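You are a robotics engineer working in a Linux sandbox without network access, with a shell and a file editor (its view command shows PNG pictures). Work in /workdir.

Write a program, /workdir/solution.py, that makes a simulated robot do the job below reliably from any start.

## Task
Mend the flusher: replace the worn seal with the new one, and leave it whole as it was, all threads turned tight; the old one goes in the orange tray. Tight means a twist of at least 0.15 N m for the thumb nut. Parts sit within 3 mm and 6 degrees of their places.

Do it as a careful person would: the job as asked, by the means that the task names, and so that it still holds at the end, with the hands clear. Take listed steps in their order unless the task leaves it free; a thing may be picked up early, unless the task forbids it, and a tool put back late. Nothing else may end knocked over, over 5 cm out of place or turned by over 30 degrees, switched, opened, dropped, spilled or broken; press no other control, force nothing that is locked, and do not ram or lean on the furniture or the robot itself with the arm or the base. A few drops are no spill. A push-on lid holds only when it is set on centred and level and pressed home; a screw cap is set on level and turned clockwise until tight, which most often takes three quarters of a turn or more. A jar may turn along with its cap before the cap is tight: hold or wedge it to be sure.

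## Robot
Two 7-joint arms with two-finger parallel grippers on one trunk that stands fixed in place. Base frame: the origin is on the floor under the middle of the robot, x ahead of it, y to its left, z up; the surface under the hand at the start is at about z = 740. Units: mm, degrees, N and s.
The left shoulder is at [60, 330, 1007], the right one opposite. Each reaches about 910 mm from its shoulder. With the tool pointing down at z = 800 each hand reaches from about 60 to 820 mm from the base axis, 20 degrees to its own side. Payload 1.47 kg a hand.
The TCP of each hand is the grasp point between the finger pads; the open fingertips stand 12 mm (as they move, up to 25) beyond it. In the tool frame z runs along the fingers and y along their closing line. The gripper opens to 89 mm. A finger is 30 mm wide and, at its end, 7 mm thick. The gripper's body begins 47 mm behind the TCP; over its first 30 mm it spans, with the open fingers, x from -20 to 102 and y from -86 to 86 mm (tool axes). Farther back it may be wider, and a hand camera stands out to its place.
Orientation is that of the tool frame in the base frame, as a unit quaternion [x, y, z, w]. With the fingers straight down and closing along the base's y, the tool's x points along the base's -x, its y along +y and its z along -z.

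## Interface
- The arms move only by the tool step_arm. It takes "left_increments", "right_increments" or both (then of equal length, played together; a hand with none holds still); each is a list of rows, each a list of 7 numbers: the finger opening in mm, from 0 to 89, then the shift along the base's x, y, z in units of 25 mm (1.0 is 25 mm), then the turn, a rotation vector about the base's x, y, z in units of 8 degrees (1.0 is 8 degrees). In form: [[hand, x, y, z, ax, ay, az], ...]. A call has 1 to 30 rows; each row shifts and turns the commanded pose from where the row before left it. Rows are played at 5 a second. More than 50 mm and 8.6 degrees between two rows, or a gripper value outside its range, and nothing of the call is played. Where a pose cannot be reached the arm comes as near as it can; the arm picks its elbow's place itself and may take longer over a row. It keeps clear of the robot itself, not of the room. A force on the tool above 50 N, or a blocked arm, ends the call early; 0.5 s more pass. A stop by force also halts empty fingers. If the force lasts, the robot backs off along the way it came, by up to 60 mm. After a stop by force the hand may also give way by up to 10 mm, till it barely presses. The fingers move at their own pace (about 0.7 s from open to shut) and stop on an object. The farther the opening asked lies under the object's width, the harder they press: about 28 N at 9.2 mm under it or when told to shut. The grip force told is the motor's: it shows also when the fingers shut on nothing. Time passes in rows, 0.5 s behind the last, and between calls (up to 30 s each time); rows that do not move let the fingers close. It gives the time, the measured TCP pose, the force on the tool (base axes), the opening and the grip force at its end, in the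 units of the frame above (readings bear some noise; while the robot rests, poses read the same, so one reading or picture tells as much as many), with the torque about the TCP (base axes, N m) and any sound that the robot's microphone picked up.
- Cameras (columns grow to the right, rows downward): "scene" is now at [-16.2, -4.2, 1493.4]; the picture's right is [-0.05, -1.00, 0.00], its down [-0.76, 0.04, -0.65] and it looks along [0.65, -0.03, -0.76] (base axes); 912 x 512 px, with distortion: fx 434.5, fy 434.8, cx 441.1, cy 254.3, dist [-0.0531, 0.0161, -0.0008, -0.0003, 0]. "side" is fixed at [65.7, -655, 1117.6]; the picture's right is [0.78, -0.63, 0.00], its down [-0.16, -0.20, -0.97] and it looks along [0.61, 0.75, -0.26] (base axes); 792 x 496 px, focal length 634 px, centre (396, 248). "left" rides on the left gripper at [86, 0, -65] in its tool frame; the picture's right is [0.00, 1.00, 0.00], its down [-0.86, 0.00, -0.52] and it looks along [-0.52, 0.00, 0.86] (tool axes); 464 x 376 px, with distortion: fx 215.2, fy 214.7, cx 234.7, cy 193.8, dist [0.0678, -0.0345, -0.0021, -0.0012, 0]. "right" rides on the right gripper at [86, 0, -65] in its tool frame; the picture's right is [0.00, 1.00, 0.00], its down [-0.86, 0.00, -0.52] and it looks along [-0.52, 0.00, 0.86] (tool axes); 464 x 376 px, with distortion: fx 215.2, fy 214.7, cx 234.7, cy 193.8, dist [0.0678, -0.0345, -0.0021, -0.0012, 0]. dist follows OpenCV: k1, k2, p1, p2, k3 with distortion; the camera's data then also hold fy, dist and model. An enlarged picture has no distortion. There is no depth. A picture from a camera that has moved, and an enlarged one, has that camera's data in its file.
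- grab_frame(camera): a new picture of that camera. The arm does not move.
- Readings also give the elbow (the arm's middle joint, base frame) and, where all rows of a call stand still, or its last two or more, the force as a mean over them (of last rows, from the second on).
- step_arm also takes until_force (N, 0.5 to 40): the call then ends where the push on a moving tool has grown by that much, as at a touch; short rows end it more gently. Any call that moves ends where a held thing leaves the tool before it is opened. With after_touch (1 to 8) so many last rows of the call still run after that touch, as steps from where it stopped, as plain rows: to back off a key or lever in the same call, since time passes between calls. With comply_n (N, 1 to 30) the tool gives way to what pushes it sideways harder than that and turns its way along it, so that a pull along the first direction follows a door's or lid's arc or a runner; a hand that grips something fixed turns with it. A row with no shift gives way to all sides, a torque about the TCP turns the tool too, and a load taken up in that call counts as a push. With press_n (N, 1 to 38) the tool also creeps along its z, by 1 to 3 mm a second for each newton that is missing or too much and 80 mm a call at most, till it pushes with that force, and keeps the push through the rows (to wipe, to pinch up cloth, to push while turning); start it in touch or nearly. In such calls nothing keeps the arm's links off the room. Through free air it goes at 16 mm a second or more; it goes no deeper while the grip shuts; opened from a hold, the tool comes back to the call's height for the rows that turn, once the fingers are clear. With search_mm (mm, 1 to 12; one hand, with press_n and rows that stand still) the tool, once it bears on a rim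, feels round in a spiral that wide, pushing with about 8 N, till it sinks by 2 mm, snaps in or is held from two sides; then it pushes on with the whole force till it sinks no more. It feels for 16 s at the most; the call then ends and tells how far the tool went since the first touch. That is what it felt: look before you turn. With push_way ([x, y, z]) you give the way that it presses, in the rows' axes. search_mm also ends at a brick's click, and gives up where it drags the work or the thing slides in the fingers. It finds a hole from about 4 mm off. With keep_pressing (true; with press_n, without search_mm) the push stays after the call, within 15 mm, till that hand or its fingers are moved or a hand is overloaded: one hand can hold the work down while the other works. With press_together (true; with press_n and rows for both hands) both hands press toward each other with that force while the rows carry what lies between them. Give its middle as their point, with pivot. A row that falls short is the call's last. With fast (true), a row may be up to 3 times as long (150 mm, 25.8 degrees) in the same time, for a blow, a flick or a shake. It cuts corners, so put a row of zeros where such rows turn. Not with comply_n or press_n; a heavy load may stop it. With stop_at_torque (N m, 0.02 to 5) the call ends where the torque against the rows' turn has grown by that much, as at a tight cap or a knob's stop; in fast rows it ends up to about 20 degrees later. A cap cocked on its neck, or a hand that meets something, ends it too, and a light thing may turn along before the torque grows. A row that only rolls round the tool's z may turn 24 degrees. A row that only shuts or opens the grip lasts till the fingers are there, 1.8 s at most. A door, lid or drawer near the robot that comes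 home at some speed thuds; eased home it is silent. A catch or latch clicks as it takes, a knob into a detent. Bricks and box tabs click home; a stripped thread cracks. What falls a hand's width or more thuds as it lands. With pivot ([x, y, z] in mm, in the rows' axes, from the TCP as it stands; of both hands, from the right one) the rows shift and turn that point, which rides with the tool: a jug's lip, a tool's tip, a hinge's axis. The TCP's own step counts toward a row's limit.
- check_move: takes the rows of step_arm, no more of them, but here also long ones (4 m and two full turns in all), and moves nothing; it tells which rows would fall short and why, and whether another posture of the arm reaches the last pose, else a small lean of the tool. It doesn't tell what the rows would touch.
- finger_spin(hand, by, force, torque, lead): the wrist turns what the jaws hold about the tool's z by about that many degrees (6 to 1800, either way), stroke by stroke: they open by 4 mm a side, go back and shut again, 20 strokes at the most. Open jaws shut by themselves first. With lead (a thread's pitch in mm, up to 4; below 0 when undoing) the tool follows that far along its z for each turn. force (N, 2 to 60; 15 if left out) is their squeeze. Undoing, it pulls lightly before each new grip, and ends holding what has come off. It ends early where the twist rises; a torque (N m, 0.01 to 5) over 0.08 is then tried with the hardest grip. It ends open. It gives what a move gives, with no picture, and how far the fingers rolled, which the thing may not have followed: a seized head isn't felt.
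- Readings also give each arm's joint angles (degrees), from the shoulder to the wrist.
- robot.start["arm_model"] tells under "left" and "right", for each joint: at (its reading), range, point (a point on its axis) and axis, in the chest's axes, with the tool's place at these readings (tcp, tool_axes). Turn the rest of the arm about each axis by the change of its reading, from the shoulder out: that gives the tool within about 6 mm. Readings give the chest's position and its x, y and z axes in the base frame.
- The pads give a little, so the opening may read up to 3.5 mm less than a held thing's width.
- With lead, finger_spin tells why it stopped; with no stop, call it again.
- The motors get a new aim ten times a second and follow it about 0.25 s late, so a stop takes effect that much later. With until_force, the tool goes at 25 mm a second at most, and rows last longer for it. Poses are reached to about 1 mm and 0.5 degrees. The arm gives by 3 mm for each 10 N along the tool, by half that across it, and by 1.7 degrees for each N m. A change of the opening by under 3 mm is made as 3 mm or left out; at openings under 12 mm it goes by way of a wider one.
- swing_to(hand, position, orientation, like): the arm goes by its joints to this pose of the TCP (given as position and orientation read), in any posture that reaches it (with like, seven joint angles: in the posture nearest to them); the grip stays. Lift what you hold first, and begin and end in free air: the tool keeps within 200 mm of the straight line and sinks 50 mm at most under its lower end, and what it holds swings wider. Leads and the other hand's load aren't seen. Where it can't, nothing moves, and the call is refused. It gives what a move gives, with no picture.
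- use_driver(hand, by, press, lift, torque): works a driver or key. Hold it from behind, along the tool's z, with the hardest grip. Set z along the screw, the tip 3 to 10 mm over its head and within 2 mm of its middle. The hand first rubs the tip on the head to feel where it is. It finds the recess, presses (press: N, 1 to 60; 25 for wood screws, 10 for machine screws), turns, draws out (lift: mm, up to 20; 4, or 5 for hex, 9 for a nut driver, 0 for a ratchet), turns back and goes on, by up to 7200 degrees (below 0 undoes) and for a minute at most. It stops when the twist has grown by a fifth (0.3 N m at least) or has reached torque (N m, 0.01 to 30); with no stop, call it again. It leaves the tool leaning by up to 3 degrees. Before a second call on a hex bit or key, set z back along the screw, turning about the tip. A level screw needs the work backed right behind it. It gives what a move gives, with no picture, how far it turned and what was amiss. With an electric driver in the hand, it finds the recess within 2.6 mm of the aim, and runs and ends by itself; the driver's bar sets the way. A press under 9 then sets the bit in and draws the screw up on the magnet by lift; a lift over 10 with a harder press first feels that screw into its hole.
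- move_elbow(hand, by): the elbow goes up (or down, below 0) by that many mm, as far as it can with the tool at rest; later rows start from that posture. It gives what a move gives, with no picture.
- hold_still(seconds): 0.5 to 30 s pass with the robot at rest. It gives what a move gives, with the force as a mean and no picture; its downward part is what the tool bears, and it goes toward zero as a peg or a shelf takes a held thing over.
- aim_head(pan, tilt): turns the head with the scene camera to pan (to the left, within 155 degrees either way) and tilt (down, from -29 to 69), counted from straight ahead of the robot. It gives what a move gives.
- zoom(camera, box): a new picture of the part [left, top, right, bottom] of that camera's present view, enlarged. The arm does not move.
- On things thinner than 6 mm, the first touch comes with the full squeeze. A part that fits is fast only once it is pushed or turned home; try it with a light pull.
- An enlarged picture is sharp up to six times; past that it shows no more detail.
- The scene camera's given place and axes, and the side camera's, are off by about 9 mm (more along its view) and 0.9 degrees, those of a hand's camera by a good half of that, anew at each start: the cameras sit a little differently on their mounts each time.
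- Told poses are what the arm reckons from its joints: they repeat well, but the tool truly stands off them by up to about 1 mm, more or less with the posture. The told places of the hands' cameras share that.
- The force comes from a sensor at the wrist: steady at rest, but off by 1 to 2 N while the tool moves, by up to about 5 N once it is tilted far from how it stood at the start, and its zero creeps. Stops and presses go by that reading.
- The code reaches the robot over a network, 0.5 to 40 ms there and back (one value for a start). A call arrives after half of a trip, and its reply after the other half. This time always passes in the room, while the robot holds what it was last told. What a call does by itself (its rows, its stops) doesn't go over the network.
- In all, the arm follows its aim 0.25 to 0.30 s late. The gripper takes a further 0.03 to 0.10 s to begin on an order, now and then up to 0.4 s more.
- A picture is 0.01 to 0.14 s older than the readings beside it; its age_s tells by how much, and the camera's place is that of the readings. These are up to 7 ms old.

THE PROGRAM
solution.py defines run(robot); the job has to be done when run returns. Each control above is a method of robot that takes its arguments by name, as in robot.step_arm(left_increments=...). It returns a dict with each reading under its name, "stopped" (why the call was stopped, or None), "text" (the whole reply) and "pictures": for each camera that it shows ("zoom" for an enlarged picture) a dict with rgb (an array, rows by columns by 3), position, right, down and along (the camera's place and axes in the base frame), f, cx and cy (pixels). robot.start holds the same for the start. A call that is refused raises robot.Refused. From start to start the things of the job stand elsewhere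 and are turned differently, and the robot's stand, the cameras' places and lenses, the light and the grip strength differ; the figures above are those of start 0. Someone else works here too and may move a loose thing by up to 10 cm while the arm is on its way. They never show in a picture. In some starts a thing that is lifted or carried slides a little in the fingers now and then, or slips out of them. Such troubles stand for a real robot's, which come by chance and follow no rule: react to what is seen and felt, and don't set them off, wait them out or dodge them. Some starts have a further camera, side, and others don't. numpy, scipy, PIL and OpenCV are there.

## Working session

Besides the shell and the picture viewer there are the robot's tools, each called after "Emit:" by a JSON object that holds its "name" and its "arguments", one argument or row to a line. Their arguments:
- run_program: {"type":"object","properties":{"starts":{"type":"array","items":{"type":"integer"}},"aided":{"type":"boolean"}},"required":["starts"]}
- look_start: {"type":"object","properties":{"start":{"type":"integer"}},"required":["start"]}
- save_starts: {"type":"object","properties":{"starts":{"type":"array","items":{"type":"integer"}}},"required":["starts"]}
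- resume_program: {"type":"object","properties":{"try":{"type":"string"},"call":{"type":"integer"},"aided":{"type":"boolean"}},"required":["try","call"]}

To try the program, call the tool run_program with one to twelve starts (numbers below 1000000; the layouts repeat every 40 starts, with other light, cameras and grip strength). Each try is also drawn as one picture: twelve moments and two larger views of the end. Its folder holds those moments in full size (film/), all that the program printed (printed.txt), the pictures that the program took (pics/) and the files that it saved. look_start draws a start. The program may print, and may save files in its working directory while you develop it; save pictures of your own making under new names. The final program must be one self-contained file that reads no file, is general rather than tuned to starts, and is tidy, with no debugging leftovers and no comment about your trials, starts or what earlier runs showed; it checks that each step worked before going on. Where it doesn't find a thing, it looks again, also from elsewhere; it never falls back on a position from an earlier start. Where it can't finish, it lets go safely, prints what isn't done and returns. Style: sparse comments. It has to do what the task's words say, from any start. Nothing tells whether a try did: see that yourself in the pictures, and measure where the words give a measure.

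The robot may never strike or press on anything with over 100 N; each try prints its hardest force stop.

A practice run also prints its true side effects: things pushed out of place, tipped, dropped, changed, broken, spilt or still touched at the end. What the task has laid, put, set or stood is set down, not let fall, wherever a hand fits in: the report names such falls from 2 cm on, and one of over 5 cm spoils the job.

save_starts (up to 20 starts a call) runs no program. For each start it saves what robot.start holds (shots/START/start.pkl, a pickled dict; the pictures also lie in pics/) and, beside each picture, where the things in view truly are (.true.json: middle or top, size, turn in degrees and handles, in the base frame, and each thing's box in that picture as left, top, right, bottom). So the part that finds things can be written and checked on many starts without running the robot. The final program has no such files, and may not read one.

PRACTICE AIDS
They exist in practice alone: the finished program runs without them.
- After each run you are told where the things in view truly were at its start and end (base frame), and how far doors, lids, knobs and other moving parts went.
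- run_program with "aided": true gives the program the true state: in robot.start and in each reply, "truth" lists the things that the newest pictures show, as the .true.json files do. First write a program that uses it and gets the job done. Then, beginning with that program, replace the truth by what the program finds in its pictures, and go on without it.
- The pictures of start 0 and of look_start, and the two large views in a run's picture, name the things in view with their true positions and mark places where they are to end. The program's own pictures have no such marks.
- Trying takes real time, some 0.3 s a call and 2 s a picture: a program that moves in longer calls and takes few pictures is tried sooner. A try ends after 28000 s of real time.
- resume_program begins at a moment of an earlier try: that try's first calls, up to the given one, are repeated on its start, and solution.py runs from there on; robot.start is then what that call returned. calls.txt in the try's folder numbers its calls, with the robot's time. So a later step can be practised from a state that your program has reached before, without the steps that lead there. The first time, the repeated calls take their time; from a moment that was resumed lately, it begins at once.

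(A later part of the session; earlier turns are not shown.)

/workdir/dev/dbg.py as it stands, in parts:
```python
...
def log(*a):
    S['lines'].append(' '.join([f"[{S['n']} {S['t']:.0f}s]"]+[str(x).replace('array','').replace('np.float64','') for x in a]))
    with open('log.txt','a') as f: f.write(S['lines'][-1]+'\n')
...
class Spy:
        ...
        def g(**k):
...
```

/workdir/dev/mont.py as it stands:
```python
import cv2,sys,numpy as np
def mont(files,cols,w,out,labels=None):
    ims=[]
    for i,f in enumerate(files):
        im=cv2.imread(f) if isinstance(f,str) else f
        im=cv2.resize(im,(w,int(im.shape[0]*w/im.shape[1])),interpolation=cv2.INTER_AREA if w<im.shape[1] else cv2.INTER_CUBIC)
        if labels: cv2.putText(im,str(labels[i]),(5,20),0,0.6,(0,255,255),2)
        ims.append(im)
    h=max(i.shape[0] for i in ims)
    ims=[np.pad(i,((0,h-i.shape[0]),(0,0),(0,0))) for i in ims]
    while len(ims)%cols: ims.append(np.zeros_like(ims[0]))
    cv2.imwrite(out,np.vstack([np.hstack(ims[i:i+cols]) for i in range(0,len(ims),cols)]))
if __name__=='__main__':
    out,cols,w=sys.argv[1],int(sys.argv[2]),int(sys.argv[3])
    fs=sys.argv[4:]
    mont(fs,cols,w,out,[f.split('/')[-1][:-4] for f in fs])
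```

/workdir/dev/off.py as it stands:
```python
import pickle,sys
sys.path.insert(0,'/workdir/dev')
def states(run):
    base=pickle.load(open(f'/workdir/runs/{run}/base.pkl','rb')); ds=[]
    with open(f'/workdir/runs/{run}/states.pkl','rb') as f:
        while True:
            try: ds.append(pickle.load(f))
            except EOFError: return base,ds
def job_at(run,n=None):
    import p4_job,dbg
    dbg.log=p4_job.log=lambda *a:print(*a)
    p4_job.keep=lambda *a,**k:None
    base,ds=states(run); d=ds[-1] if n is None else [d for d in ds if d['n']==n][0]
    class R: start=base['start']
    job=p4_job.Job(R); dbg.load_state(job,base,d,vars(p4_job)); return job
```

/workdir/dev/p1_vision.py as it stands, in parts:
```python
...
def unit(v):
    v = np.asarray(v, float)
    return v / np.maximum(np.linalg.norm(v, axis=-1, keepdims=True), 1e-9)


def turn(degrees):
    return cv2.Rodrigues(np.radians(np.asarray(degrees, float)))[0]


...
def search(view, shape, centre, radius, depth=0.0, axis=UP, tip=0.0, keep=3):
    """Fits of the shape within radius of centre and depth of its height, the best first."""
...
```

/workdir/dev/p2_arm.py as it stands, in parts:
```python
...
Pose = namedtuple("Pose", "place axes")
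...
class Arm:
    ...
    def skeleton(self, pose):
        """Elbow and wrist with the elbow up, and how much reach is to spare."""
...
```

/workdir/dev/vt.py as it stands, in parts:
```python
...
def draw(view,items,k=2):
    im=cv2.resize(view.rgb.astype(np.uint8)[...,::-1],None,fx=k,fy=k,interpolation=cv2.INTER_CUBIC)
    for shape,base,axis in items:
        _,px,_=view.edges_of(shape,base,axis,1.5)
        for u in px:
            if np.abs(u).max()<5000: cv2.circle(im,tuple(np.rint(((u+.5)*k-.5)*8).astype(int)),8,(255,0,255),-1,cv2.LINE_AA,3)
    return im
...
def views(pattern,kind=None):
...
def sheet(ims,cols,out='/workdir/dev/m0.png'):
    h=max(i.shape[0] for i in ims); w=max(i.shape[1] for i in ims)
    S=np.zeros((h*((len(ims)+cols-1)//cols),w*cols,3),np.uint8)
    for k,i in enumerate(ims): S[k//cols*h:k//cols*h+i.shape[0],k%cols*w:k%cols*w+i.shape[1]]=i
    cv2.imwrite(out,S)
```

```bash
cd /workdir; tail -22 runs/019_start10/log.txt | cut -c1-300; tail -22 runs/019_start10/trace.txt | cut -c1-260
```

```text
[164 438s] STEP [] ['worn seal']
[165 439s]       # step_arm {} | None ['hardest press of base, trunk or arm so far: 56 N', 'stops so far: 1'] [406.0, 161.4, 890.8] 44.5 [ 59.  16.  -6. 122. -49.  13.  65.]
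[166 444s]       # step_arm {'until_force': 7} | None ['the right forearm leant on something, up to 20 N', 'hardest press of base, trunk or arm so far: 56 N', 'stops so far: 1'] [446.7, 132.8, 802.3] 44.5 [ 67.  30. -16. 115. -56.  19.  97.]
[167 444s]   hold worn seal 0.56 [-0.3 -0.1 -0.3] | 0.65 [-0.4  0.1 -0.2] [ 1.2 -2.7  0.9]  true err [-0.6 -0.1 -0.7] tilt 2
[168 445s]       # step_arm {} | None ['the right forearm leant on something, up to 34 N', 'hardest press of base, trunk or arm so far: 56 N', 'stops so far: 1'] [447.8, 136.1, 802.9] 44.5 [ 68.  30. -16. 114. -57.  18.  97.]
[168 445s] TROUBLE the right arm didn't get where it was sent (fell short)
[168 445s] STEP [] ['worn seal']
[169 446s]       # step_arm {} | None ['the right forearm leant on something, up to 45 N', 'hardest press of base, trunk or arm so far: 56 N', 'stops so far: 1'] [449.0, 131.9, 802.0] 44.5 [ 68.  30. -16. 115. -57.  19.  97.]
[169 446s] TROUBLE the right arm didn't get where it was sent (fell short)
[169 446s] STEP [] ['worn seal']
[170 447s]       # step_arm {} | stopped in row 1 (right hand): the arm was blocked (forearm on something outside); the commanded pose is now the measured one ['the right forearm leant on something, up to 57 N', 'hardest press of base, trunk or arm so far: 56 N', 'stops so far: 2'] [449.3, 134.3, 80
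[170 447s] TROUBLE the right arm didn't get where it was sent (stopped in row 1 (right hand): the arm was blocked (forearm on something outside); the commanded pose is now the measured one)
[170 447s] STEP [] ['worn seal']
[171 448s]       # step_arm {} | None ['the right forearm leant on something, up to 18 N', 'hardest press of base, trunk or arm so far: 56 N', 'stops so far: 2'] [446.3, 132.1, 800.0] 44.5 [ 68.  30. -16. 115. -57.  18.  97.]
[172 448s]   hold worn seal 0.54 [ 0.  -0.4 -0. ] | 0.65 [-0.1 -0.3  0. ] [ 1.2 -2.8  0.9]  true err [-1.   0.7 -0.9] tilt 2
[173 448s]       # step_arm {} | None ['the right forearm leant on something, up to 45 N', 'hardest press of base, trunk or arm so far: 56 N', 'stops so far: 2'] [447.6, 134.3, 800.3] 44.5 [ 68.  30. -16. 114. -57.  19.  98.]
[173 448s] TROUBLE the right arm didn't get where it was sent (fell short)
[174 450s]       # step_arm {} | stopped in row 1 (right hand): the arm was blocked (forearm on something outside); the commanded pose is now the measured one ['the right forearm leant on something, up to 52 N', 'hardest press of base, trunk or arm so far: 56 N', 'stops so far: 3'] [447.7, 132.3, 79
[175 452s]       # step_arm {'until_force': 4} | stopped in row 6 (right hand): the arm was blocked (forearm on something outside); the commanded pose is now the measured one ['the right forearm leant on something, up to 58 N', 'hardest press of base, trunk or arm so far: 57 N', 'stops so far: 4'] [
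[176 453s]       # step_arm {} | None ['hardest press of base, trunk or arm so far: 57 N', 'stops so far: 4'] [451.6, 148.1, 800.9] 63.9 [ 69.  32. -18. 113. -59.  17. 101.]
[177 456s]       # step_arm {} | None ['hardest press of base, trunk or arm so far: 57 N', 'stops so far: 4'] [451.4, 148.2, 1152.8] 63.9 [ 62.   8.  -4.  90. -28.  59.  59.]
[178 459s]       # step_arm {} | None ['hardest press of base, trunk or arm so far: 57 N', 'stops so far: 4'] [329.5, -450.1, 1132.5] 63.9 [ 42. -49. -36. 118. -27. 104.  34.]
153 406.3 step_arm right n12 g64 d[ 28.5 289.8  76.8] p[699.4, -99.7, 927.8] F[-0.7, 1.2, 0.6] T[-0.23, -0.08, -0.06] w63.9 j[-12.  41.  32.  79.  15.  55. -81.] None []
156 407.4 step_arm right n1 g64 d[-0.8 -0.5  0. ] p[698.3, -100.5, 927.7] F[-0.4, 1.2, 0.7] T[-0.22, -0.04, -0.05] w63.9 j[-12.  41.  32.  80.  15.  55. -81.] None []
157 412.8 step_arm right n24 g64 d[  -0.1   -0.  -116.6] p[698.7, -100.9, 809.6] F[-0.4, 1.5, 0.6] T[-0.25, -0.04, -0.06] w63.9 j[-11.  50.  31.  84.  14.  42. -87.] None []
158 413.7 step_arm right n1 g36 d[0. 0. 0.] p[698.7, -100.9, 810.1] F[-1.3, 1.3, 1.4] T[-0.24, -0.06, -0.09] w44.9 j[-11.  50.  31.  84.  14.  42. -87.] None []
159 414.4 step_arm right n1 g36 d[-0.  -0.2 -1. ] p[698.7, -101.0, 810.1] F[-1.2, 1.1, 2.9] T[-0.22, -0.03, -0.08] w44.5 j[-11.  50.  31.  84.  14.  42. -87.] None []
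160 419.4 step_arm right n22 g36 d[  0.   0. 106.] p[697.9, -100.5, 914.6] F[-0.5, 1.7, 0.2] T[-0.27, -0.06, -0.07] w44.5 j[-12.  41.  33.  81.  15.  53. -82.] None []
161 426.9 step_arm right n16 g36 d[-330.6  286.5   90. ] p[367.2, 186.4, 1004.0] F[-1.1, 2.1, 1.4] T[-0.38, -0.07, -0.18] w44.5 j[ 21.   5.  39. 120.  -8.  22.   6.] None []
162 433.5 step_arm right n30 g36 d[   0.1   -0.6 -149.2] p[367.2, 185.8, 854.1] F[-1.0, 1.7, 1.8] T[-0.36, -0.04, -0.16] w44.5 j[ 43.  21.  11. 125. -41.   0.  34.] None []
163 436.0 step_arm right n12 g36 d[  0.1  -0.2 -59.7] p[367.1, 194.5, 860.1] F[-0.4, 1.7, 2.0] T[-0.4, 0.05, -0.13] w44.5 j[ 49.  22.   5. 124. -43.  -2.  38.] stopped in row 7 (right hand): the arm was blocked (forearm on something outside); the commanded pos
164 437.8 step_arm right n6 g36 d[ 0.  0. 30.] p[367.0, 193.8, 890.1] F[-0.9, 1.8, 1.9] T[-0.4, -0.01, -0.18] w44.5 j[ 41.  18.  15. 124. -38.   2.  31.] None ['hardest press of base, trunk or arm so far: 56 N', 'stops so far: 1']
165 439.2 step_arm right n4 g36 d[ 38.9 -32.7   0. ] p[406.0, 161.4, 890.8] F[-0.9, 2.2, 2.3] T[-0.41, 0.06, -0.22] w44.5 j[ 59.  16.  -6. 122. -49.  13.  65.] None ['hardest press of base, trunk or arm so far: 56 N', 'stops so far: 1']
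166 444.1 step_arm right n22 g36 d[ 38.9 -32.6 -95.2] p[446.7, 132.8, 802.3] F[-0.4, 1.7, 2.7] T[-0.27, 0.18, -0.17] w44.5 j[ 67.  30. -16. 115. -56.  19.  97.] None ['the right forearm leant on something, up to 20 N', 'hardest press of base, trunk or arm so f
168 445.0 step_arm right n1 g36 d[ 0.4 -0.  -5.1] p[447.8, 136.1, 802.9] F[-0.4, 1.5, 3.0] T[-0.26, 0.2, -0.14] w44.5 j[ 68.  30. -16. 114. -57.  18.  97.] None ['the right forearm leant on something, up to 34 N', 'hardest press of base, trunk or arm so far: 5
169 445.8 step_arm right n1 g36 d[-2.4 -7.  -7.9] p[449.0, 131.9, 802.0] F[-0.3, 2.1, 2.9] T[-0.32, 0.22, -0.19] w44.5 j[ 68.  30. -16. 115. -57.  19.  97.] None ['the right forearm leant on something, up to 45 N', 'hardest press of base, trunk or arm so far: 
170 446.8 step_arm right n1 g36 d[-3.6 -2.8 -7. ] p[449.3, 134.3, 802.2] F[-0.4, 2.0, 3.1] T[-0.31, 0.22, -0.19] w44.5 j[ 67.  30. -16. 114. -56.  19.  97.] stopped in row 1 (right hand): the arm was blocked (forearm on something outside); the commanded pose i
171 447.6 step_arm right n1 g36 d[-3.9 -5.2 -7.2] p[446.3, 132.1, 800.0] F[-0.2, 1.7, 3.3] T[-0.28, 0.26, -0.16] w44.5 j[ 68.  30. -16. 115. -57.  18.  97.] None ['the right forearm leant on something, up to 18 N', 'hardest press of base, trunk or arm so far: 
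173 448.5 step_arm right n1 g36 d[ -0.9  -3.4 -10. ] p[447.6, 134.3, 800.3] F[-0.4, 2.1, 2.9] T[-0.31, 0.22, -0.2] w44.5 j[ 68.  30. -16. 114. -57.  19.  98.] None ['the right forearm leant on something, up to 45 N', 'hardest press of base, trunk or arm so far
174 449.8 step_arm right n1 g36 d[-2.2 -5.6 -5.3] p[447.7, 132.3, 799.9] F[-0.5, 2.1, 2.9] T[-0.32, 0.18, -0.21] w44.5 j[ 68.  30. -16. 115. -56.  19.  97.] stopped in row 1 (right hand): the arm was blocked (forearm on something outside); the commanded pose i
175 451.5 step_arm right n12 g36 d[  0.    0.  -59.4] p[451.2, 148.3, 800.2] F[-0.7, 1.9, 2.9] T[-0.3, 0.15, -0.19] w44.5 j[ 69.  32. -18. 113. -59.  16. 101.] stopped in row 6 (right hand): the arm was blocked (forearm on something outside); the commanded pos
176 452.6 step_arm right n1 g64 d[0. 0. 0.] p[451.6, 148.1, 800.9] F[-0.7, 2.0, 3.0] T[-0.33, 0.18, -0.2] w63.9 j[ 69.  32. -18. 113. -59.  17. 101.] None ['hardest press of base, trunk or arm so far: 57 N', 'stops so far: 4']
177 455.5 step_arm right n9 g64 d[  0.    0.  351.7] p[451.4, 148.2, 1152.8] F[-0.4, 1.8, 3.5] T[-0.31, 0.24, -0.18] w63.9 j[ 62.   8.  -4.  90. -28.  59.  59.] None ['hardest press of base, trunk or arm so far: 57 N', 'stops so far: 4']
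178 459.2 step_arm right n16 g64 d[-121.2 -598.2  -20.2] p[329.5, -450.1, 1132.5] F[0.2, 1.0, 0.4] T[-0.14, 0.02, 0.0] w63.9 j[ 42. -49. -36. 118. -27. 104.  34.] None ['hardest press of base, trunk or arm so far: 57 N', 'stops so far: 4']
```

```bash
cd /workdir; grep -v finger_spin runs/019_start16/log.txt | grep -n -i -B3 -A8 "cap\b" | tail -50 | cut -c1-260
```

```text
10-[15 28s] mount [ 0.8 -6.5 -2.9 -0.1  0.4 -1.2] 0.59 err [ 0.4 -1. ]
11:[15 28s] STEP ['rod cap'] []
12-[17 30s]   flusher 4 [0.68, 0.68, 0.33] err [ 0.2 -1. ]
13:[17 30s]   level rod cap 0.71 0.71 [ 0.2 -0.2  0.2] home
14:[20 34s]   grip rod cap 22.1 [0.7 0.5 0.6]
15-[21 36s]       # step_arm {'until_force': 25} | None ['heard: pop'] [708.0, 108.5, 923.4] 22.1 [  3.  54.  35.  49. -28.  83.  10.]
16:[21 36s] STEP ['thumb nut'] ['rod cap']
17:[24 43s]   hold rod cap 0.64 [0.4 0.2 0. ] | 0.7 [ 1.4  0.3 -0.6] [-1.  0.  0.]  true err [ 1.  -1.7 -0.1]
18:[27 48s]   down rod cap -0.0 [ 0.1 -0.3  0.6]
19:[30 51s]   spot rod cap 8 2 (0.61, (0.0), ([0., 0., 1.]), 'err [ 0.3 -1.1 -0.5]')
20-[30 51s] STEP ['thumb nut'] []
21-[33 54s]   flusher 4 [0.64, 0.6, 0.35] err [ 0.4 -1.1]
22-[34 54s]   rod 0.62 [-0.1  0.1  0. ] err [ 0.4 -1. ]
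23-[34 54s]   level thumb nut 0.58 0.58 [ 0.1 -0.2 -0.1] home
24-[82 296s]   grip thumb nut 29.2 [-0.3  0.4  0.4]
25-[84 299s] STEP ['valve cage'] ['thumb nut']
26-[87 307s]   hold thumb nut 0.57 [0.9 0.3 0.1] | 0.6 [0.3 0.3 0.6] [ 0.1  0.1 -0. ]  true err [ 0.8 -0.7 -0. ]
27-[90 313s]   down thumb nut 0.3 [-0.2 -0.1  0.8]
--
151-[406 900s]   rod 0.63 [-0.4  0.4  0. ] err [ 0.3 -0.6]
152-[406 900s]   level thumb nut 0.59 0.59 [ 0.  -0.   0.2] home
153-[406 900s] STEP ['thumb nut'] []
154:[409 907s]   spot rod cap 8 2 (0.76, (0.0), ([ 0.,  0., -1.]), 'err [ 0.2 -0.8 -0.5]')
155:[411 909s]   spot rod cap 8 2 (0.98, (0.0), ([ 0.,  0., -1.]), 'err [-0.4 -2.  -0.5]')
156:[414 914s]   grip rod cap 21.6 [0.  0.6 0.4]
157:[415 915s] STEP ['thumb nut'] ['rod cap']
158:[417 918s]   hold rod cap 0.78 [ 0.4  0.4 -0.3] | 0.81 [ 0.6  0.4 -0.3] [-0.8 -0.1 -1.1]  true err [ 8.3 -3.3  7.4] tilt 90
159:[420 922s]   down rod cap 6.1 [-1.4  0.   0.6]
160:[423 925s]   spot rod cap 8 2 0.0
161:[424 925s]   spot rod cap 30 2 0.0
162:[424 925s] TROUBLE the rod cap isn't where it was
163-[424 925s] STEP ['thumb nut'] []
164:[426 927s]   spot rod cap 150 1 (0.66, (4.0), ([0., 0., 1.]), 'err [ 1.3 -0.8  4.5] tilt 180')
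165-[426 927s] STEP ['thumb nut'] []
166:[428 933s]   spot rod cap 8 2 (0.68, (0.0), ([ 0.,  0., -1.]), 'err [ 0.5 -1.   0.5] tilt 180')
167:[430 935s]   spot rod cap 8 2 (0.86, (0.0), ([ 0.,  0., -1.]), 'err [ 0.  -2.   0.5] tilt 180')
168:[433 940s]   grip rod cap 21.6 [-0.1  0.4  1.2]
169:[434 942s] STEP ['thumb nut'] ['rod cap']
170:[436 945s]   hold rod cap 0.7 [-0.7  0.1  0.9] | 0.8 [ 1.2  0.2 -0.8] [5.9 0.2 6.9]  true err [ 6.5 -2.2  7.6] tilt 90
171:[439 949s]   down rod cap 6.3 [-1.7  0.3  1.1]
172:[442 952s]   spot rod cap 8 2 (0.81, (0.1), ([-1. ,  0.3,  0. ]), 'err [ 2.2 -0.8  0.2] tilt 90')
173-[442 952s] STEP ['thumb nut'] []
174:[444 956s]   spot rod cap 8 2 (0.63, (-0.0), ([-1. ,  0.3,  0. ]), 'err [ 0.2 -2.2  0. ] tilt 90')
175:[447 961s]   grip rod cap 22.1 [-0.4  0.7  0.6]
176:[448 962s] STEP ['thumb nut'] ['rod cap']
177:[448 962s] TROUBLE there is no room for the rod cap
178:[448 962s] STEP ['thumb nut'] ['rod cap']
179:[448 962s] TROUBLE there is no room for the rod cap
180:[448 962s] STEP ['thumb nut'] ['rod cap']
181:[448 962s] TROUBLE there is no room for the rod cap
```

```bash
cd /workdir; grep -v finger_spin runs/019_start25/log.txt | grep -v "  flusher\|  rod\|  level" | sed -n '/spot valve cage/,$p' | grep -i "cage\|cap\|TROUBLE" | cut -c1-200 | awk 'NR<45 || NR>95' | head -90
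```

```text
[114 341s]   spot valve cage 8 2 (0.83, (0.0), ([ 0.,  0., -1.]), 'err [-1.  -0.6  0.5]')
[259 561s]   spot valve cage 8 2 (0.41, (0.0), ([ 0.,  0., -1.]), 'err [-2.4  0.1  0.5]')
[262 566s]   grip valve cage 57.8 [ 0.2 -0.1  0.5]
[263 567s] STEP ['float'] ['valve cage']
[266 572s]   hold valve cage 0.3 [ 0.8 -0.1 -0.5] | 0.68 [-1.1  0.8  1.8] [ 3.5 -4.3  4.1] SLID true err [40.2 -2.6 41. ] tilt 90
[269 577s]   down valve cage -0.8 [ 0.1 -0.4  0.6]
[272 580s]   spot valve cage 8 2 0.0
[273 580s]   spot valve cage 30 2 (0.49, (-0.4), ([ 1., -0., -0.]), 'err [ 0.1 -0.3 -0.2] tilt 90')
[275 581s]   spot valve cage 8 2 (0.52, (-0.5), ([ 1., -0., -0.]), 'err [-0.5 -0.7 -0. ] tilt 90')
[278 586s]   grip valve cage 57.1 [ 0.1 -0.4  0.3]
[279 587s] STEP ['float'] ['valve cage']
[282 591s]   hold valve cage 0.76 [-0.1  0.3 -0.3] | 0.79 [0.4 0.9 0.3] [-0.3 -0.5 -0.5]  true err [-1.7 -0.6  0.3] tilt 1
[285 597s]   down valve cage 0.6 [-0.3 -0.5  0.2]
[288 599s]   spot valve cage 8 2 0.0
[289 599s]   spot valve cage 30 2 0.0
[289 599s] TROUBLE the valve cage isn't where it was
[291 602s]   spot valve cage 150 1 0.0
[291 602s]   spot valve cage 150 25 0.0
[293 610s]   spot valve cage 150 1 0.0
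[293 610s]   spot valve cage 150 25 0.0
[295 618s]   spot valve cage 150 1 0.0
[295 618s]   spot valve cage 150 25 (0.46, (-0.5), ([-0.8,  0.6, -0. ]), 'err [-11.5 -40.2 -12.3]')
[299 634s]   spot valve cage 8 2 0.0
[300 634s]   spot valve cage 30 2 0.0
[300 634s] TROUBLE the valve cage isn't where it was
[302 637s]   spot valve cage 150 1 0.0
[302 637s]   spot valve cage 150 25 0.0
[304 645s]   spot valve cage 150 1 0.0
[304 645s]   spot valve cage 150 25 0.0
[306 655s]   spot valve cage 150 1 0.0
[306 655s]   spot valve cage 150 25 0.0
[308 666s]   spot valve cage 150 1 0.0
[308 666s]   spot valve cage 150 25 0.0
[310 676s]   spot valve cage 150 1 0.0
[310 676s]   spot valve cage 150 25 0.0
[312 686s]   spot valve cage 150 1 0.0
[312 686s]   spot valve cage 150 25 0.0
[314 697s]   spot valve cage 150 1 0.0
[314 697s]   spot valve cage 150 25 0.0
[317 708s]   spot valve cage 150 1 0.0
[317 708s]   spot valve cage 150 25 0.0
[319 719s]   spot valve cage 150 1 0.0
[319 719s]   spot valve cage 150 25 0.0
[321 728s]   spot valve cage 150 1 0.0
[493 1231s]   spot rod cap 150 25 0.0
[495 1240s]   spot rod cap 150 1 0.0
[495 1240s]   spot rod cap 150 25 0.0
[501 1255s]   spot rod cap 150 1 0.0
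[501 1255s]   spot rod cap 150 25 0.0
[507 1271s]   spot rod cap 150 1 0.0
[507 1271s]   spot rod cap 150 25 0.0
[512 1286s]   spot rod cap 150 1 0.0
[512 1286s]   spot rod cap 150 25 0.0
[514 1294s]   spot rod cap 150 1 0.0
[514 1294s]   spot rod cap 150 25 0.0
[516 1303s]   spot rod cap 150 1 0.0
[516 1303s]   spot rod cap 150 25 0.0
[521 1318s]   spot rod cap 150 1 0.0
[521 1318s]   spot rod cap 150 25 0.0
[523 1326s]   spot rod cap 150 1 0.0
[523 1326s]   spot rod cap 150 25 0.0
[525 1336s]   spot rod cap 150 1 0.0
[525 1336s]   spot rod cap 150 25 0.0
[525 1336s] TROUBLE the rod cap can't be found
[527 1346s]   spot rod cap 150 1 (0.64, (4.0), ([0., 0., 1.]), 'err [ 0.5 -2.2  3.5]')
[529 1352s]   spot rod cap 8 2 (0.7, (0.0), ([ 0.,  0., -1.]), 'err [-0.4 -1.  -0.5]')
[531 1354s]   spot rod cap 8 2 (0.92, (0.0), ([0., 0., 1.]), 'err [-1.2 -0.7 -0.5]')
[533 1357s]   spot rod cap 8 2 (0.69, (0.0), ([ 0.,  0., -1.]), 'err [-0.6 -1.3 -0.5]')
[535 1359s]   spot rod cap 8 2 (0.92, (0.0), ([0., 0., 1.]), 'err [-1.1 -0.4 -0.5]')
[535 1359s] TROUBLE the rod cap doesn't hold still
[537 1361s]   spot rod cap 8 2 (0.69, (0.0), ([ 0.,  0., -1.]), 'err [-0.2 -1.1 -0.5]')
[539 1364s]   spot rod cap 8 2 0.0
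[540 1364s]   spot rod cap 30 2 0.0
[540 1364s] TROUBLE the rod cap isn't where it was
[542 1366s]   spot rod cap 150 1 0.0
[542 1366s]   spot rod cap 150 25 0.0
[544 1374s]   spot rod cap 150 1 0.0
[544 1374s]   spot rod cap 150 25 0.0
[546 1383s]   spot rod cap 150 1 0.0
[546 1383s]   spot rod cap 150 25 0.0
[548 1391s]   spot rod cap 150 1 0.0
[548 1391s]   spot rod cap 150 25 0.0
[550 1400s]   spot rod cap 150 1 0.0
[550 1400s]   spot rod cap 150 25 0.0
[552 1410s]   spot rod cap 150 1 0.0
[552 1410s]   spot rod cap 150 25 0.0
[554 1418s]   spot rod cap 150 1 0.0
[554 1418s]   spot rod cap 150 25 0.0
[556 1427s]   spot rod cap 150 1 0.0
[556 1427s]   spot rod cap 150 25 0.0
```

```bash
cd /workdir; cat dev/vt.py; ls runs/019_start16/pics | tail -24; grep -B8 -A12 "TROUBLE" runs/019_start34/log.txt | grep -v finger_spin | cut -c1-220
```

```text
import json,cv2,numpy as np,sys
sys.path.insert(0,'/workdir/dev')
from mont import mont
np.set_printoptions(precision=2,suppress=True,linewidth=200)
def load(path):
    p=json.load(open(path+'.json')); p['rgb']=cv2.imread(path+'.png')[...,::-1]; return p
def draw(view,items,k=2):
    im=cv2.resize(view.rgb.astype(np.uint8)[...,::-1],None,fx=k,fy=k,interpolation=cv2.INTER_CUBIC)
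    for shape,base,axis in items:
        _,px,_=view.edges_of(shape,base,axis,1.5)
        for u in px:
            if np.abs(u).max()<5000: cv2.circle(im,tuple(np.rint(((u+.5)*k-.5)*8).astype(int)),8,(255,0,255),-1,cv2.LINE_AA,3)
    return im
import pickle,glob
def views(pattern,kind=None):
    from p1_vision import View,Shape,Drum
    for f in sorted(glob.glob(pattern)):
        with open(f,'rb') as fh:
            while True:
                try: d=pickle.load(fh)
                except EOFError: break
                if kind and d['kind']!=kind: continue
                v=View(dict(rgb=d['rgb'],position=d['eye'],right=d['axes'][:,0],down=d['axes'][:,1],along=d['axes'][:,2],f=d['f'][0],fy=d['f'][1],cx=d['c'][0]+.5,cy=d['c'][1]+.5,dist=d['dist']),None,d['fingers'])
                if d['load']: v.load=(Shape(*[Drum(*x) for x in d['load'][0]]),*d['load'][1:])
                d['file']=f.split('/')[-2]
                yield v,d
def sheet(ims,cols,out='/workdir/dev/m0.png'):
    h=max(i.shape[0] for i in ims); w=max(i.shape[1] for i in ims)
    S=np.zeros((h*((len(ims)+cols-1)//cols),w*cols,3),np.uint8)
    for k,i in enumerate(ims): S[k//cols*h:k//cols*h+i.shape[0],k%cols*w:k%cols*w+i.shape[1]]=i
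    cv2.imwrite(out,S)
452_zoom.json
452_zoom.png
455_zoom.json
455_zoom.png
457_zoom.json
457_zoom.png
463_zoom.json
463_zoom.png
469_zoom.json
469_zoom.png
470_zoom.json
470_zoom.png
472_zoom.json
472_zoom.png
475_zoom.json
475_zoom.png
477_zoom.json
477_zoom.png
483_zoom.json
483_zoom.png
489_zoom.json
489_zoom.png
491_zoom.json
491_zoom.png
[156 428s]   flusher 4 [0.83, 0.4, 0.39] err [-0.5 -0.6]
[157 428s]   rod 0.51 [0.7 0.1 0. ] err [ 0.2 -0.5]
[157 428s]   level worn seal 0.69 0.72 [-0.6  0.1 -0.6] home
[160 436s]   grip worn seal 42.8 [ 0.3  0.2 -0.5]
[162 442s] STEP [] ['worn seal']
[165 450s]       # move_elbow {'hand': 'right', 'by': 300} | None ['right hand out of reach, approached as far as the arm can: row 1'] [327.6, 106.5, 1055.7] 42.8 [ 23. -19.  34. 132.  21.  32. -15.]
[167 461s]       # step_arm {'until_force': 7} | stopped in row 21 (right hand): the arm was blocked (forearm on something outside); the commanded pose is now the measured one ['the right forearm leant on something, up t
[168 463s]       # step_arm {'until_force': 7} | None ['the right forearm leant on something, up to 13 N', 'hardest press of base, trunk or arm so far: 54 N', 'stops so far: 1'] [332.1, 115.4, 859.4] 42.8 [ 50.  10.  -1.
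[168 463s] TROUBLE something is in the hand's way
[168 463s] STEP [] ['worn seal']
[169 464s]       # step_arm {} | None ['hardest press of base, trunk or arm so far: 54 N', 'stops so far: 1'] [328.7, 150.4, 859.3] 42.8 [ 63.  13.  -8. 132. -60.   1.  64.]
[170 468s]       # step_arm {'until_force': 7} | None ['hardest press of base, trunk or arm so far: 54 N', 'stops so far: 1'] [328.8, 185.8, 795.3] 42.8 [ 73.  27. -16. 120. -75.   3.  93.]
[171 468s]   hold worn seal 0.5 [ 0.3 -0.   0.1] | 0.54 [ 1.1 -0.1 -0.8] [0.1 0.6 0.1]  true err [ 1.2 -0.   0.6]
[172 469s]       # step_arm {} | None ['hardest press of base, trunk or arm so far: 54 N', 'stops so far: 1'] [328.3, 186.0, 790.0] 42.8 [ 74.  28. -17. 120. -77.   2.  95.]
[173 470s]       # step_arm {'until_force': 4} | None ['hardest press of base, trunk or arm so far: 54 N', 'stops so far: 1'] [326.1, 186.7, 772.5] 42.8 [ 77.  32. -20. 118. -83.   0. 103.]
[174 472s]       # step_arm {'until_force': 3} | stopped in row 6 (right hand): the force on the tool changed by as much as was asked; the commanded pose now lies on the row's line, as far along as the tool got ['hardest
[174 472s]   down worn seal 8.8 [0.3 0.3 0.3]
[175 473s]       # step_arm {} | None ['hardest press of base, trunk or arm so far: 54 N', 'stops so far: 1'] [326.0, 186.7, 768.5] 61.9 [ 77.  32. -21. 117. -85.   0. 105.]
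[176 474s]       # step_arm {} | None ['hardest press of base, trunk or arm so far: 54 N', 'stops so far: 1'] [326.1, 186.6, 831.0] 61.9 [ 68.  21.  -9. 123. -64.   7.  80.]
[177 474s]   spot worn seal 8 1 (0.78, (0.0), ([0., 0., 1.]), 'err [ 0.8 -0.   0. ]')
[177 474s] STEP [] []
--
[247 604s] STEP ['new seal'] []
[248 607s]       # step_arm {} | None ['hardest press of base, trunk or arm so far: 54 N', 'stops so far: 1'] [713.0, -261.4, 928.7] 40.0 [ 157.  -40. -140.   78.  -20.   64.   -6.]
[249 611s]       # step_arm {'until_force': 7} | None ['hardest press of base, trunk or arm so far: 54 N', 'stops so far: 1'] [730.5, -289.3, 850.3] 40.0 [ 161.  -54. -140.   65.  -34.   71.   15.]
[250 611s]   spot lift tube 8 2 (0.53, (0.0), ([0., 0., 1.]), 'err [ 1.1 -0.3  0. ]')
[251 612s]       # step_arm {} | None ['hardest press of base, trunk or arm so far: 54 N', 'stops so far: 1'] [730.2, -289.4, 850.0] 40.0 [ 161.  -54. -140.   66.  -34.   71.   15.]
[252 615s]       # step_arm {'until_force': 6} | None ['hardest press of base, trunk or arm so far: 54 N', 'stops so far: 1'] [730.2, -288.8, 787.3] 40.0 [ 160.  -59. -141.   68.  -37.   65.   17.]
[253 616s]       # step_arm {} | None ['hardest press of base, trunk or arm so far: 54 N', 'stops so far: 1'] [730.2, -288.7, 787.2] 12.0 [ 160.  -59. -141.   68.  -37.   65.   17.]
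[253 616s]   grip lift tube 12.0 [ 0.3  0.4 -0.4]
[253 616s] TROUBLE the lift tube has left the hand
[254 617s]       # step_arm {'until_force': 8} | None ['hardest press of base, trunk or arm so far: 54 N', 'stops so far: 1'] [729.9, -288.6, 794.1] 12.0 [ 160.  -58. -140.   68.  -37.   66.   17.]
[254 617s] STEP ['new seal'] []
[255 618s]       # step_arm {} | None ['hardest press of base, trunk or arm so far: 54 N', 'stops so far: 1'] [729.8, -287.4, 934.1] 88.8 [ 163.  -52. -137.   55.  -32.   83.   13.]
[256 618s]   spot lift tube 150 1 (0.64, (0.0), ([0., 0., 1.]), 'err [-0.7 -0.4  0. ]')
[256 618s] STEP ['new seal'] []
[257 622s]       # step_arm {} | None ['hardest press of base, trunk or arm so far: 54 N', 'stops so far: 1'] [748.0, -316.0, 935.3] 39.6 [ 165.  -57. -139.   44.  -34.   87.   11.]
[258 626s]       # step_arm {'until_force': 7} | None ['hardest press of base, trunk or arm so far: 54 N', 'stops so far: 1'] [765.1, -344.6, 851.8] 39.6 [ 163.  -65. -139.   44.  -37.   80.   12.]
[259 626s]   spot lift tube 8 2 (0.61, (0.0), ([0., 0., 1.]), 'err [ 0.2 -0.2  0. ]')
[260 627s]       # step_arm {} | None ['hardest press of base, trunk or arm so far: 54 N', 'stops so far: 1'] [766.1, -344.5, 851.5] 39.6 [ 164.  -65. -139.   43.  -37.   81.   11.]
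[261 630s]       # step_arm {'until_force': 6} | None ['hardest press of base, trunk or arm so far: 54 N', 'stops so far: 1'] [766.0, -343.3, 787.9] 39.6 [ 163.  -68. -143.   48.  -36.   72.   13.]
[262 631s]       # step_arm {} | None ['hardest press of base, trunk or arm so far: 54 N', 'stops so far: 1'] [766.2, -343.0, 787.7] 23.6 [ 164.  -68. -143.   48.  -36.   73.   12.]
[262 631s]   grip lift tube 23.6 [ 0.4  0.4 -0.3]
```

```bash
cd /workdir/dev; cat > t11.py <<'E'
from off import *
from p4_job import *
import re,glob
np.set_printoptions(precision=1,suppress=True,linewidth=200)
def fk(start,side,j):
    m=start['arm_model'][side]; P=np.array(m['point'],float); A=np.array(m['axis'],float); tcp=np.array(m['tcp'],float); R=np.array(m['tool_axes'],float)
    d=np.array(j)-np.array(m['at'])
    P=np.vstack([P,tcp]); 
    for i in range(7):
        T=turn(d[i]*A[i]); P[i+1:]=(P[i+1:]-P[i])@T.T+P[i]; A[i+1:]=A[i+1:]@T.T; R=R@T.T
    return P+start['chest position'],A,R
if __name__=='__main__':
  for run,calls in (('019_start10',(161,162,163,166,170,175)),('019_start34',(165,166,167,168,170))):
    job=job_at(run); st=job.robot.start
    if run.endswith('10'): print(st['arm_model']['right']); a=job.arm; print(a.upper,a.fore,a.drop,a.jut)
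    tree=cKDTree(job.leaflet); print(job.leaflet.min(0),job.leaflet.max(0))
    for l in open(f'../runs/{run}/trace.txt'):
        n=int(l.split()[0])
        if n in calls:
            side=l.split()[3]; j=np.array(re.search(r' j\[(.*?)\]',l).group(1).split(),float)
            P,A,R=fk(st,side,j); pose=Pose(P[7],R.T)
            e,w,_=job.arm.skeleton(pose)
            line=np.linspace(P[3],P[5],21); g,i=tree.query(line); k=g.argmin()
            print(n,'tcp',P[7],'elbow',P[3],e,'wrist',P[5],w,'gap',g.min().round(),k,job.leaflet[i[k]],'model gap',tree.query(np.linspace(e,w,21))[0].min().round(), 'p6',P[6])
E
python3 t11.py
```

```text
{'at': [64.02, -30.05, -25.07, 119.63, -12.35, 88.09, -137.64], 'range': [[-175.0, 175.0], [-116.0, 118.0], [-175.0, 175.0], [-3.0, 181.0], [-175.0, 175.0], [-95.0, 178.0], [-175.0, 175.0]], 'point': [[60.0, -330.0, 0.0], [60.0, -330.0, 0.0], [-4.3, -461.9, 253.6], [33.7, -434.6, 277.4], [299.5, -214.3, 341.6], [299.5, -214.3, 341.6], [355.7, -163.2, 244.6]], 'axis': [[0.0, 0.0, 1.0], [-0.8989, 0.4381, 0.0], [-0.2194, -0.4502, 0.8656], [-0.6536, 0.7265, 0.2122], [0.7381, 0.6739, -0.0336], [-0.6743, 0.7385, -0.0016], [0.0009, -0.0013, -1.0]], 'slides': [False, False, False, False, False, False, False], 'tcp': [355.8, -163.4, 94.8], 'tool_axes': [[-1.0, -0.0007, -0.0009], [-0.0007, 1.0, -0.0013], [0.0009, -0.0013, -1.0]]}
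297.6299884084263 351.14579593097795 246.7845 75.94943868522006
[ 335.2 -399.4  740. ] [ 571.1   63.8 1012. ]
161 tcp [ 364.2  188.7 1007.4] elbow [ 109.9 -275.3 1295.2] [  96.4 -267.6 1295.6] wrist [ 268.2   11.5 1168.8] [ 261.5   15.1 1168.6] gap 199.0 20 [ 390.7   14.8 1012. ] model gap 203.0 p6 [ 321.   116.2 1131.2]
162 tcp [368.1 184.2 856. ] elbow [ 165.1 -218.1 1262. ] [ 136.4 -202.3 1264.7] wrist [ 305.8   -2.2 1023.5] [ 263.9   10.6 1016.2] gap 87.0 20 [ 391.6    1.9 1012. ] model gap 127.0 p6 [324.4 111.4 979.4]
163 tcp [366.5 192.2 853.5] elbow [ 160.3 -207.5 1259. ] [ 137.6 -196.  1261.1] wrist [ 305.9    3.4 1018.9] [ 260.5   16.  1009.6] gap 86.0 20 [ 390.7   14.8 1012. ] model gap 130.0 p6 [320.9 117.6 975.1]
166 tcp [449.5 127.6 797.4] elbow [ 147.6 -160.5 1235.4] [ 158.7 -160.1 1230.6] wrist [ 331.8   31.2 1006. ] [277.5  44.4 971.1] gap 58.0 20 [ 388.9   40.4 1012. ] model gap 118.0 p6 [366.3 113.6 921.2]
170 tcp [453.3 134.4 804.6] elbow [ 147.6 -160.5 1235.4] [ 158.6 -160.  1230.5] wrist [ 333.7   34.8 1010.6] [279.6  48.4 975.2] gap 56.0 20 [ 388.9   40.4 1012. ] model gap 115.0 p6 [368.9 118.5 927.3]
175 tcp [449.4 146.9 797.3] elbow [ 145.9 -151.2 1228.9] [ 160.  -152.4 1223.9] wrist [ 333.7   39.8 1001.8] [275.3  52.2 962.9] gap 56.0 20 [ 388.9   40.4 1012. ] model gap 123.0 p6 [363.9 125.3 918.5]
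[ 336.8 -411.3  740. ] [ 549.6   42.2 1012. ]
165 tcp [ 321.2  107.7 1051.9] elbow [  -1.4 -324.2 1298.3] [  45.  -354.9 1303.4] wrist [ 204.1  -50.9 1218.7] [ 220.1  -63.  1217.2] gap 279.0 20 [ 391.4  -50.4 1012. ] model gap 267.0 p6 [ 279.7   37.3 1177.4]
166 tcp [324.7 105.9 908. ] elbow [  76.5 -287.7 1301.3] [  83.1 -291.8 1301.4] wrist [ 214.2  -60.2 1072. ] [ 221.   -64.8 1071.8] gap 187.0 20 [ 391.6  -63.3 1012. ] model gap 181.0 p6 [ 281.7   35.2 1032.9]
167 tcp [330.  118.8 829.3] elbow [ 107.4 -203.4 1272.3] [ 123.6 -224.2 1278. ] wrist [ 286.4  -68.  1002.3] [224.1 -57.1 986. ] gap 106.0 20 [ 391.6  -63.3 1012. ] model gap 169.0 p6 [285.1  44.2 951.3]
168 tcp [330.3 116.9 859.4] elbow [ 126.6 -252.  1286.6] [ 109.6 -248.3 1289. ] wrist [ 286.4  -69.3 1032.9] [ 225.1  -58.1 1017.4] gap 107.0 20 [ 391.6  -63.3 1012. ] model gap 167.0 p6 [286.1  42.9 981.9]
170 tcp [333.8 187.7 801.3] elbow [ 125.9 -164.  1245.3] [ 127.4 -163.5 1244.5] wrist [ 284.4   38.4 1006.1] [206.9  32.7 964.3] gap 106.0 20 [ 389.8   39.6 1012. ] model gap 189.0 p6 [271.5 129.9 924.6]
```

```bash
cd /workdir/dev; cat > t12.py <<'E'
from vt import *
from p3_plan import *
ims=[]
for v,d in views('/workdir/runs/019_start16/views.pkl','part'):
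    if d['name']=='rod cap': ims.append(draw(v,[],1)); print(d['n'],d['axis'])
ims=ims[:8]
for v,d in views('/workdir/runs/019_start25/views.pkl','part'):
    if d['name']=='valve cage' and len(ims)<12: ims.append(draw(v,[],1)); print(d['n'],d['axis'])
sheet(ims,4)
E
python3 t12.py
```

```text
30 [0. 0. 1.]
409 [0. 0. 1.]
411 [ 0.  0. -1.]
423 [-0.96  0.28 -0.  ]
424 [-0.96  0.28 -0.  ]
428 [0. 0. 1.]
430 [ 0.  0. -1.]
442 [-0.96  0.28 -0.  ]
444 [-0.97  0.26  0.01]
114 [0. 0. 1.]
259 [ 0.  0. -1.]
272 [-0.99  0.12 -0.  ]
273 [-0.99  0.12 -0.  ]
```

```bash
cd /workdir/dev; cat > t13.py <<'E'
from t11 import *
for f in sorted(glob.glob('../runs/019_start*')):
    run=f.split('/')[-1]
    job=job_at(run); st=job.robot.start
    tree=cKDTree(job.leaflet) if len(job.leaflet) else None
    rows=[]
    for l in open(f'../runs/{run}/trace.txt'):
        n=int(l.split()[0]); side=l.split()[3]; j=np.array(re.search(r' j\[(.*?)\]',l).group(1).split(),float)
        P,A,R=fk(st,side,j); pose=Pose(P[7],R.T); arm=job.arms[side=='right']
        e,w,_=arm.skeleton(pose)
        j6=np.degrees(np.arccos(unit(w-e)@pose.axes[:,2]))
        g=tree.query(np.linspace(P[3],P[5],21))[0].min() if tree else 999
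        gm=tree.query(np.linspace(e,w,21))[0].min() if tree else 999
        rows.append((n,j[5],j6,np.linalg.norm(e-P[3]),np.linalg.norm(w-P[5]),g,gm,'forearm' in l,*P[7]))
    r=np.array(rows)
    print(run,'min j6',r[:,1].min(),'elbow err',np.percentile(r[:,3],[50,95,100]),'wrist err',np.percentile(r[:,4],[50,95,100]))
    ok=r[r[:,7]==0]; print(ok[np.argsort(ok[:,5])[[0,3,8,20]]])
    print('  by j6:',[(a,r[(r[:,2]>=a)&(r[:,2]<a+10),4].max(initial=0).round()) for a in range(0,70,10)])
E
python3 t13.py | sed 's/np.float64//g'
```

```text
019_start10 min j6 -2.0 elbow err [ 14.9  72.7 206.5] wrist err [ 5.3 65.8 71.3]
[[ 176.    17.    30.2   15.4   71.    56.2  122.7    0.   451.5  143.   796.6]
 [  30.    50.    58.    83.9   23.9   88.8   91.5    0.   652.  -226.4  768.4]
 [ 158.    42.    59.    59.1   16.8   90.3   90.6    0.   702.6 -101.8  813.6]
 [  27.    53.    61.2   83.1   23.2  106.5  109.4    0.   651.3 -223.9  798.9]]
  by j6: [(0, (48.0)), (10, (44.0)), (20, (71.0)), (30, (71.0)), (40, (0.0)), (50, (24.0)), (60, (23.0))]
019_start13 min j6 -9.0 elbow err [ 17.8  79.2 112.5] wrist err [ 4.5 22.4 76.2]
[[ 165.    -4.     4.9   32.6   70.    75.9  145.2    0.   359.9  222.8  802.6]
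 [ 218.    -5.     7.7    2.3    4.7   79.7   82.2    0.   695.7 -519.5  773.5]
 [ 130.    34.    46.7    9.6    2.9   85.1   87.3    0.   529.  -456.6  786.3]
 [ 316.    40.    52.5   18.7    6.2   93.1   93.3    0.   608.4 -355.2  764.8]]
  by j6: [(0, (76.0)), (10, (39.0)), (20, (4.0)), (30, (27.0)), (40, (23.0)), (50, (23.0)), (60, (23.0))]
019_start16 min j6 -77.0 elbow err [ 12.5  56.3 168.2] wrist err [ 4.6 18.4 36.4]
[[ 170.    27.    39.5    9.     5.1  278.6  281.3    0.   749.8 -132.3  769.9]
 [ 168.    28.    40.5    9.5    5.3  289.6  292.4    0.   749.  -133.1  791.3]
 [ 226.    69.    81.3   19.3    5.7  322.1  323.4    0.   710.9  111.   843.5]
 [  41.    79.    86.6   60.6   17.9  336.9  341.8    0.   706.1  111.6  877.6]]
  by j6: [(0, (13.0)), (10, (19.0)), (20, (15.0)), (30, (8.0)), (40, (14.0)), (50, (30.0)), (60, (20.0))]
019_start22 min j6 -5.0 elbow err [ 8.6 53.1 84.8] wrist err [ 2.7 14.7 25.3]
[[ 241.    63.    75.7    9.4    2.7  355.3  355.9    0.   709.2  188.9  840.8]
 [ 135.    64.    76.8    3.9    1.3  355.3  355.6    0.   704.7  190.7  838.5]
 [  99.    63.    75.8    3.9    1.4  359.9  360.2    0.   706.   190.2  844.1]
 [ 166.    23.    35.5   11.7    6.7  368.3  372.2    0.   702.6 -179.1  767.7]]
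  by j6: [(0, (0.0)), (10, (9.0)), (20, (7.0)), (30, (7.0)), (40, (7.0)), (50, (25.0)), (60, (21.0))]
019_start25 min j6 -67.0 elbow err [ 11.4  76.1 295.2] wrist err [ 4.5 22.1 86. ]
[[ 268.    99.   109.    66.3   16.6  529.   538.6    0.   531.1  301.6  791.5]
 [ 333.    78.    87.9   52.7   14.4  533.3  537.2    0.   698.4 -201.9  932.2]
 [ 567.    78.    87.5   57.2   15.6  537.6  541.9    0.   701.5 -204.8  940.4]
 [ 279.    90.   100.3   70.8   16.6  579.3  588.2    0.   511.5  301.6  817.7]]
  by j6: [(0, (66.0)), (10, (29.0)), (20, (53.0)), (30, (3.0)), (40, (86.0)), (50, (25.0)), (60, (26.0))]
019_start26 min j6 -74.0 elbow err [ 24.6  79.3 177.9] wrist err [ 8.2 20.7 43.6]
[[ 181.     8.    20.7    6.3    3.5  357.2  356.9    0.   801.6  448.8  781.5]
 [ 178.    14.    26.7    5.9    3.7  383.8  383.3    0.   796.9  462.8  830.5]
 [ 170.    24.    36.2   15.9    9.7  396.4  401.8    0.   721.  -157.5  780.3]
 [ 396.    93.   102.7   85.5   20.   429.   431.3    0.   511.7  347.4  833.9]]
  by j6: [(0, (44.0)), (10, (15.0)), (20, (14.0)), (30, (18.0)), (40, (21.0)), (50, (25.0)), (60, (27.0))]
019_start27 min j6 -48.0 elbow err [ 10.1  67.6 148.1] wrist err [ 3.4 25.4 42.3]
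[[ 216.     1.    13.7    6.9    8.9  390.4  390.7    0.   770.7  326.6  770.2]
 [ 208.    10.    22.6   12.     7.6  410.7  411.1    0.   786.8  329.6  840.2]
 [ 198.     4.    13.6   39.8   42.3  430.3  423.4    0.   756.2 -237.4  768.3]
 [ 132.    63.    75.7    9.7    3.3  433.9  434.8    0.   677.5   92.9  845.1]]
  by j6: [(0, (35.0)), (10, (42.0)), (20, (32.0)), (30, (4.0)), (40, (5.0)), (50, (39.0)), (60, (6.0))]
019_start34 min j6 -17.0 elbow err [ 56.8 180.8 222.2] wrist err [ 22.4  58.6 101.1]
[[ 317.    55.    28.8  222.2   66.7   47.6   99.5    0.   410.2  154.4  825. ]
 [ 261.    72.    79.7   49.2   16.5   59.7   72.7    0.   769.2 -348.4  789.3]
 [ 112.    53.    64.3   46.4   13.2   77.2   83.9    0.   410.4  152.8  826.2]
 [  29.    54.    66.4   18.2    5.7   86.8   85.2    0.   648.5  -49.   766.3]]
  by j6: [(0, (65.0)), (10, (101.0)), (20, (67.0)), (30, (101.0)), (40, (55.0)), (50, (50.0)), (60, (38.0))]
```

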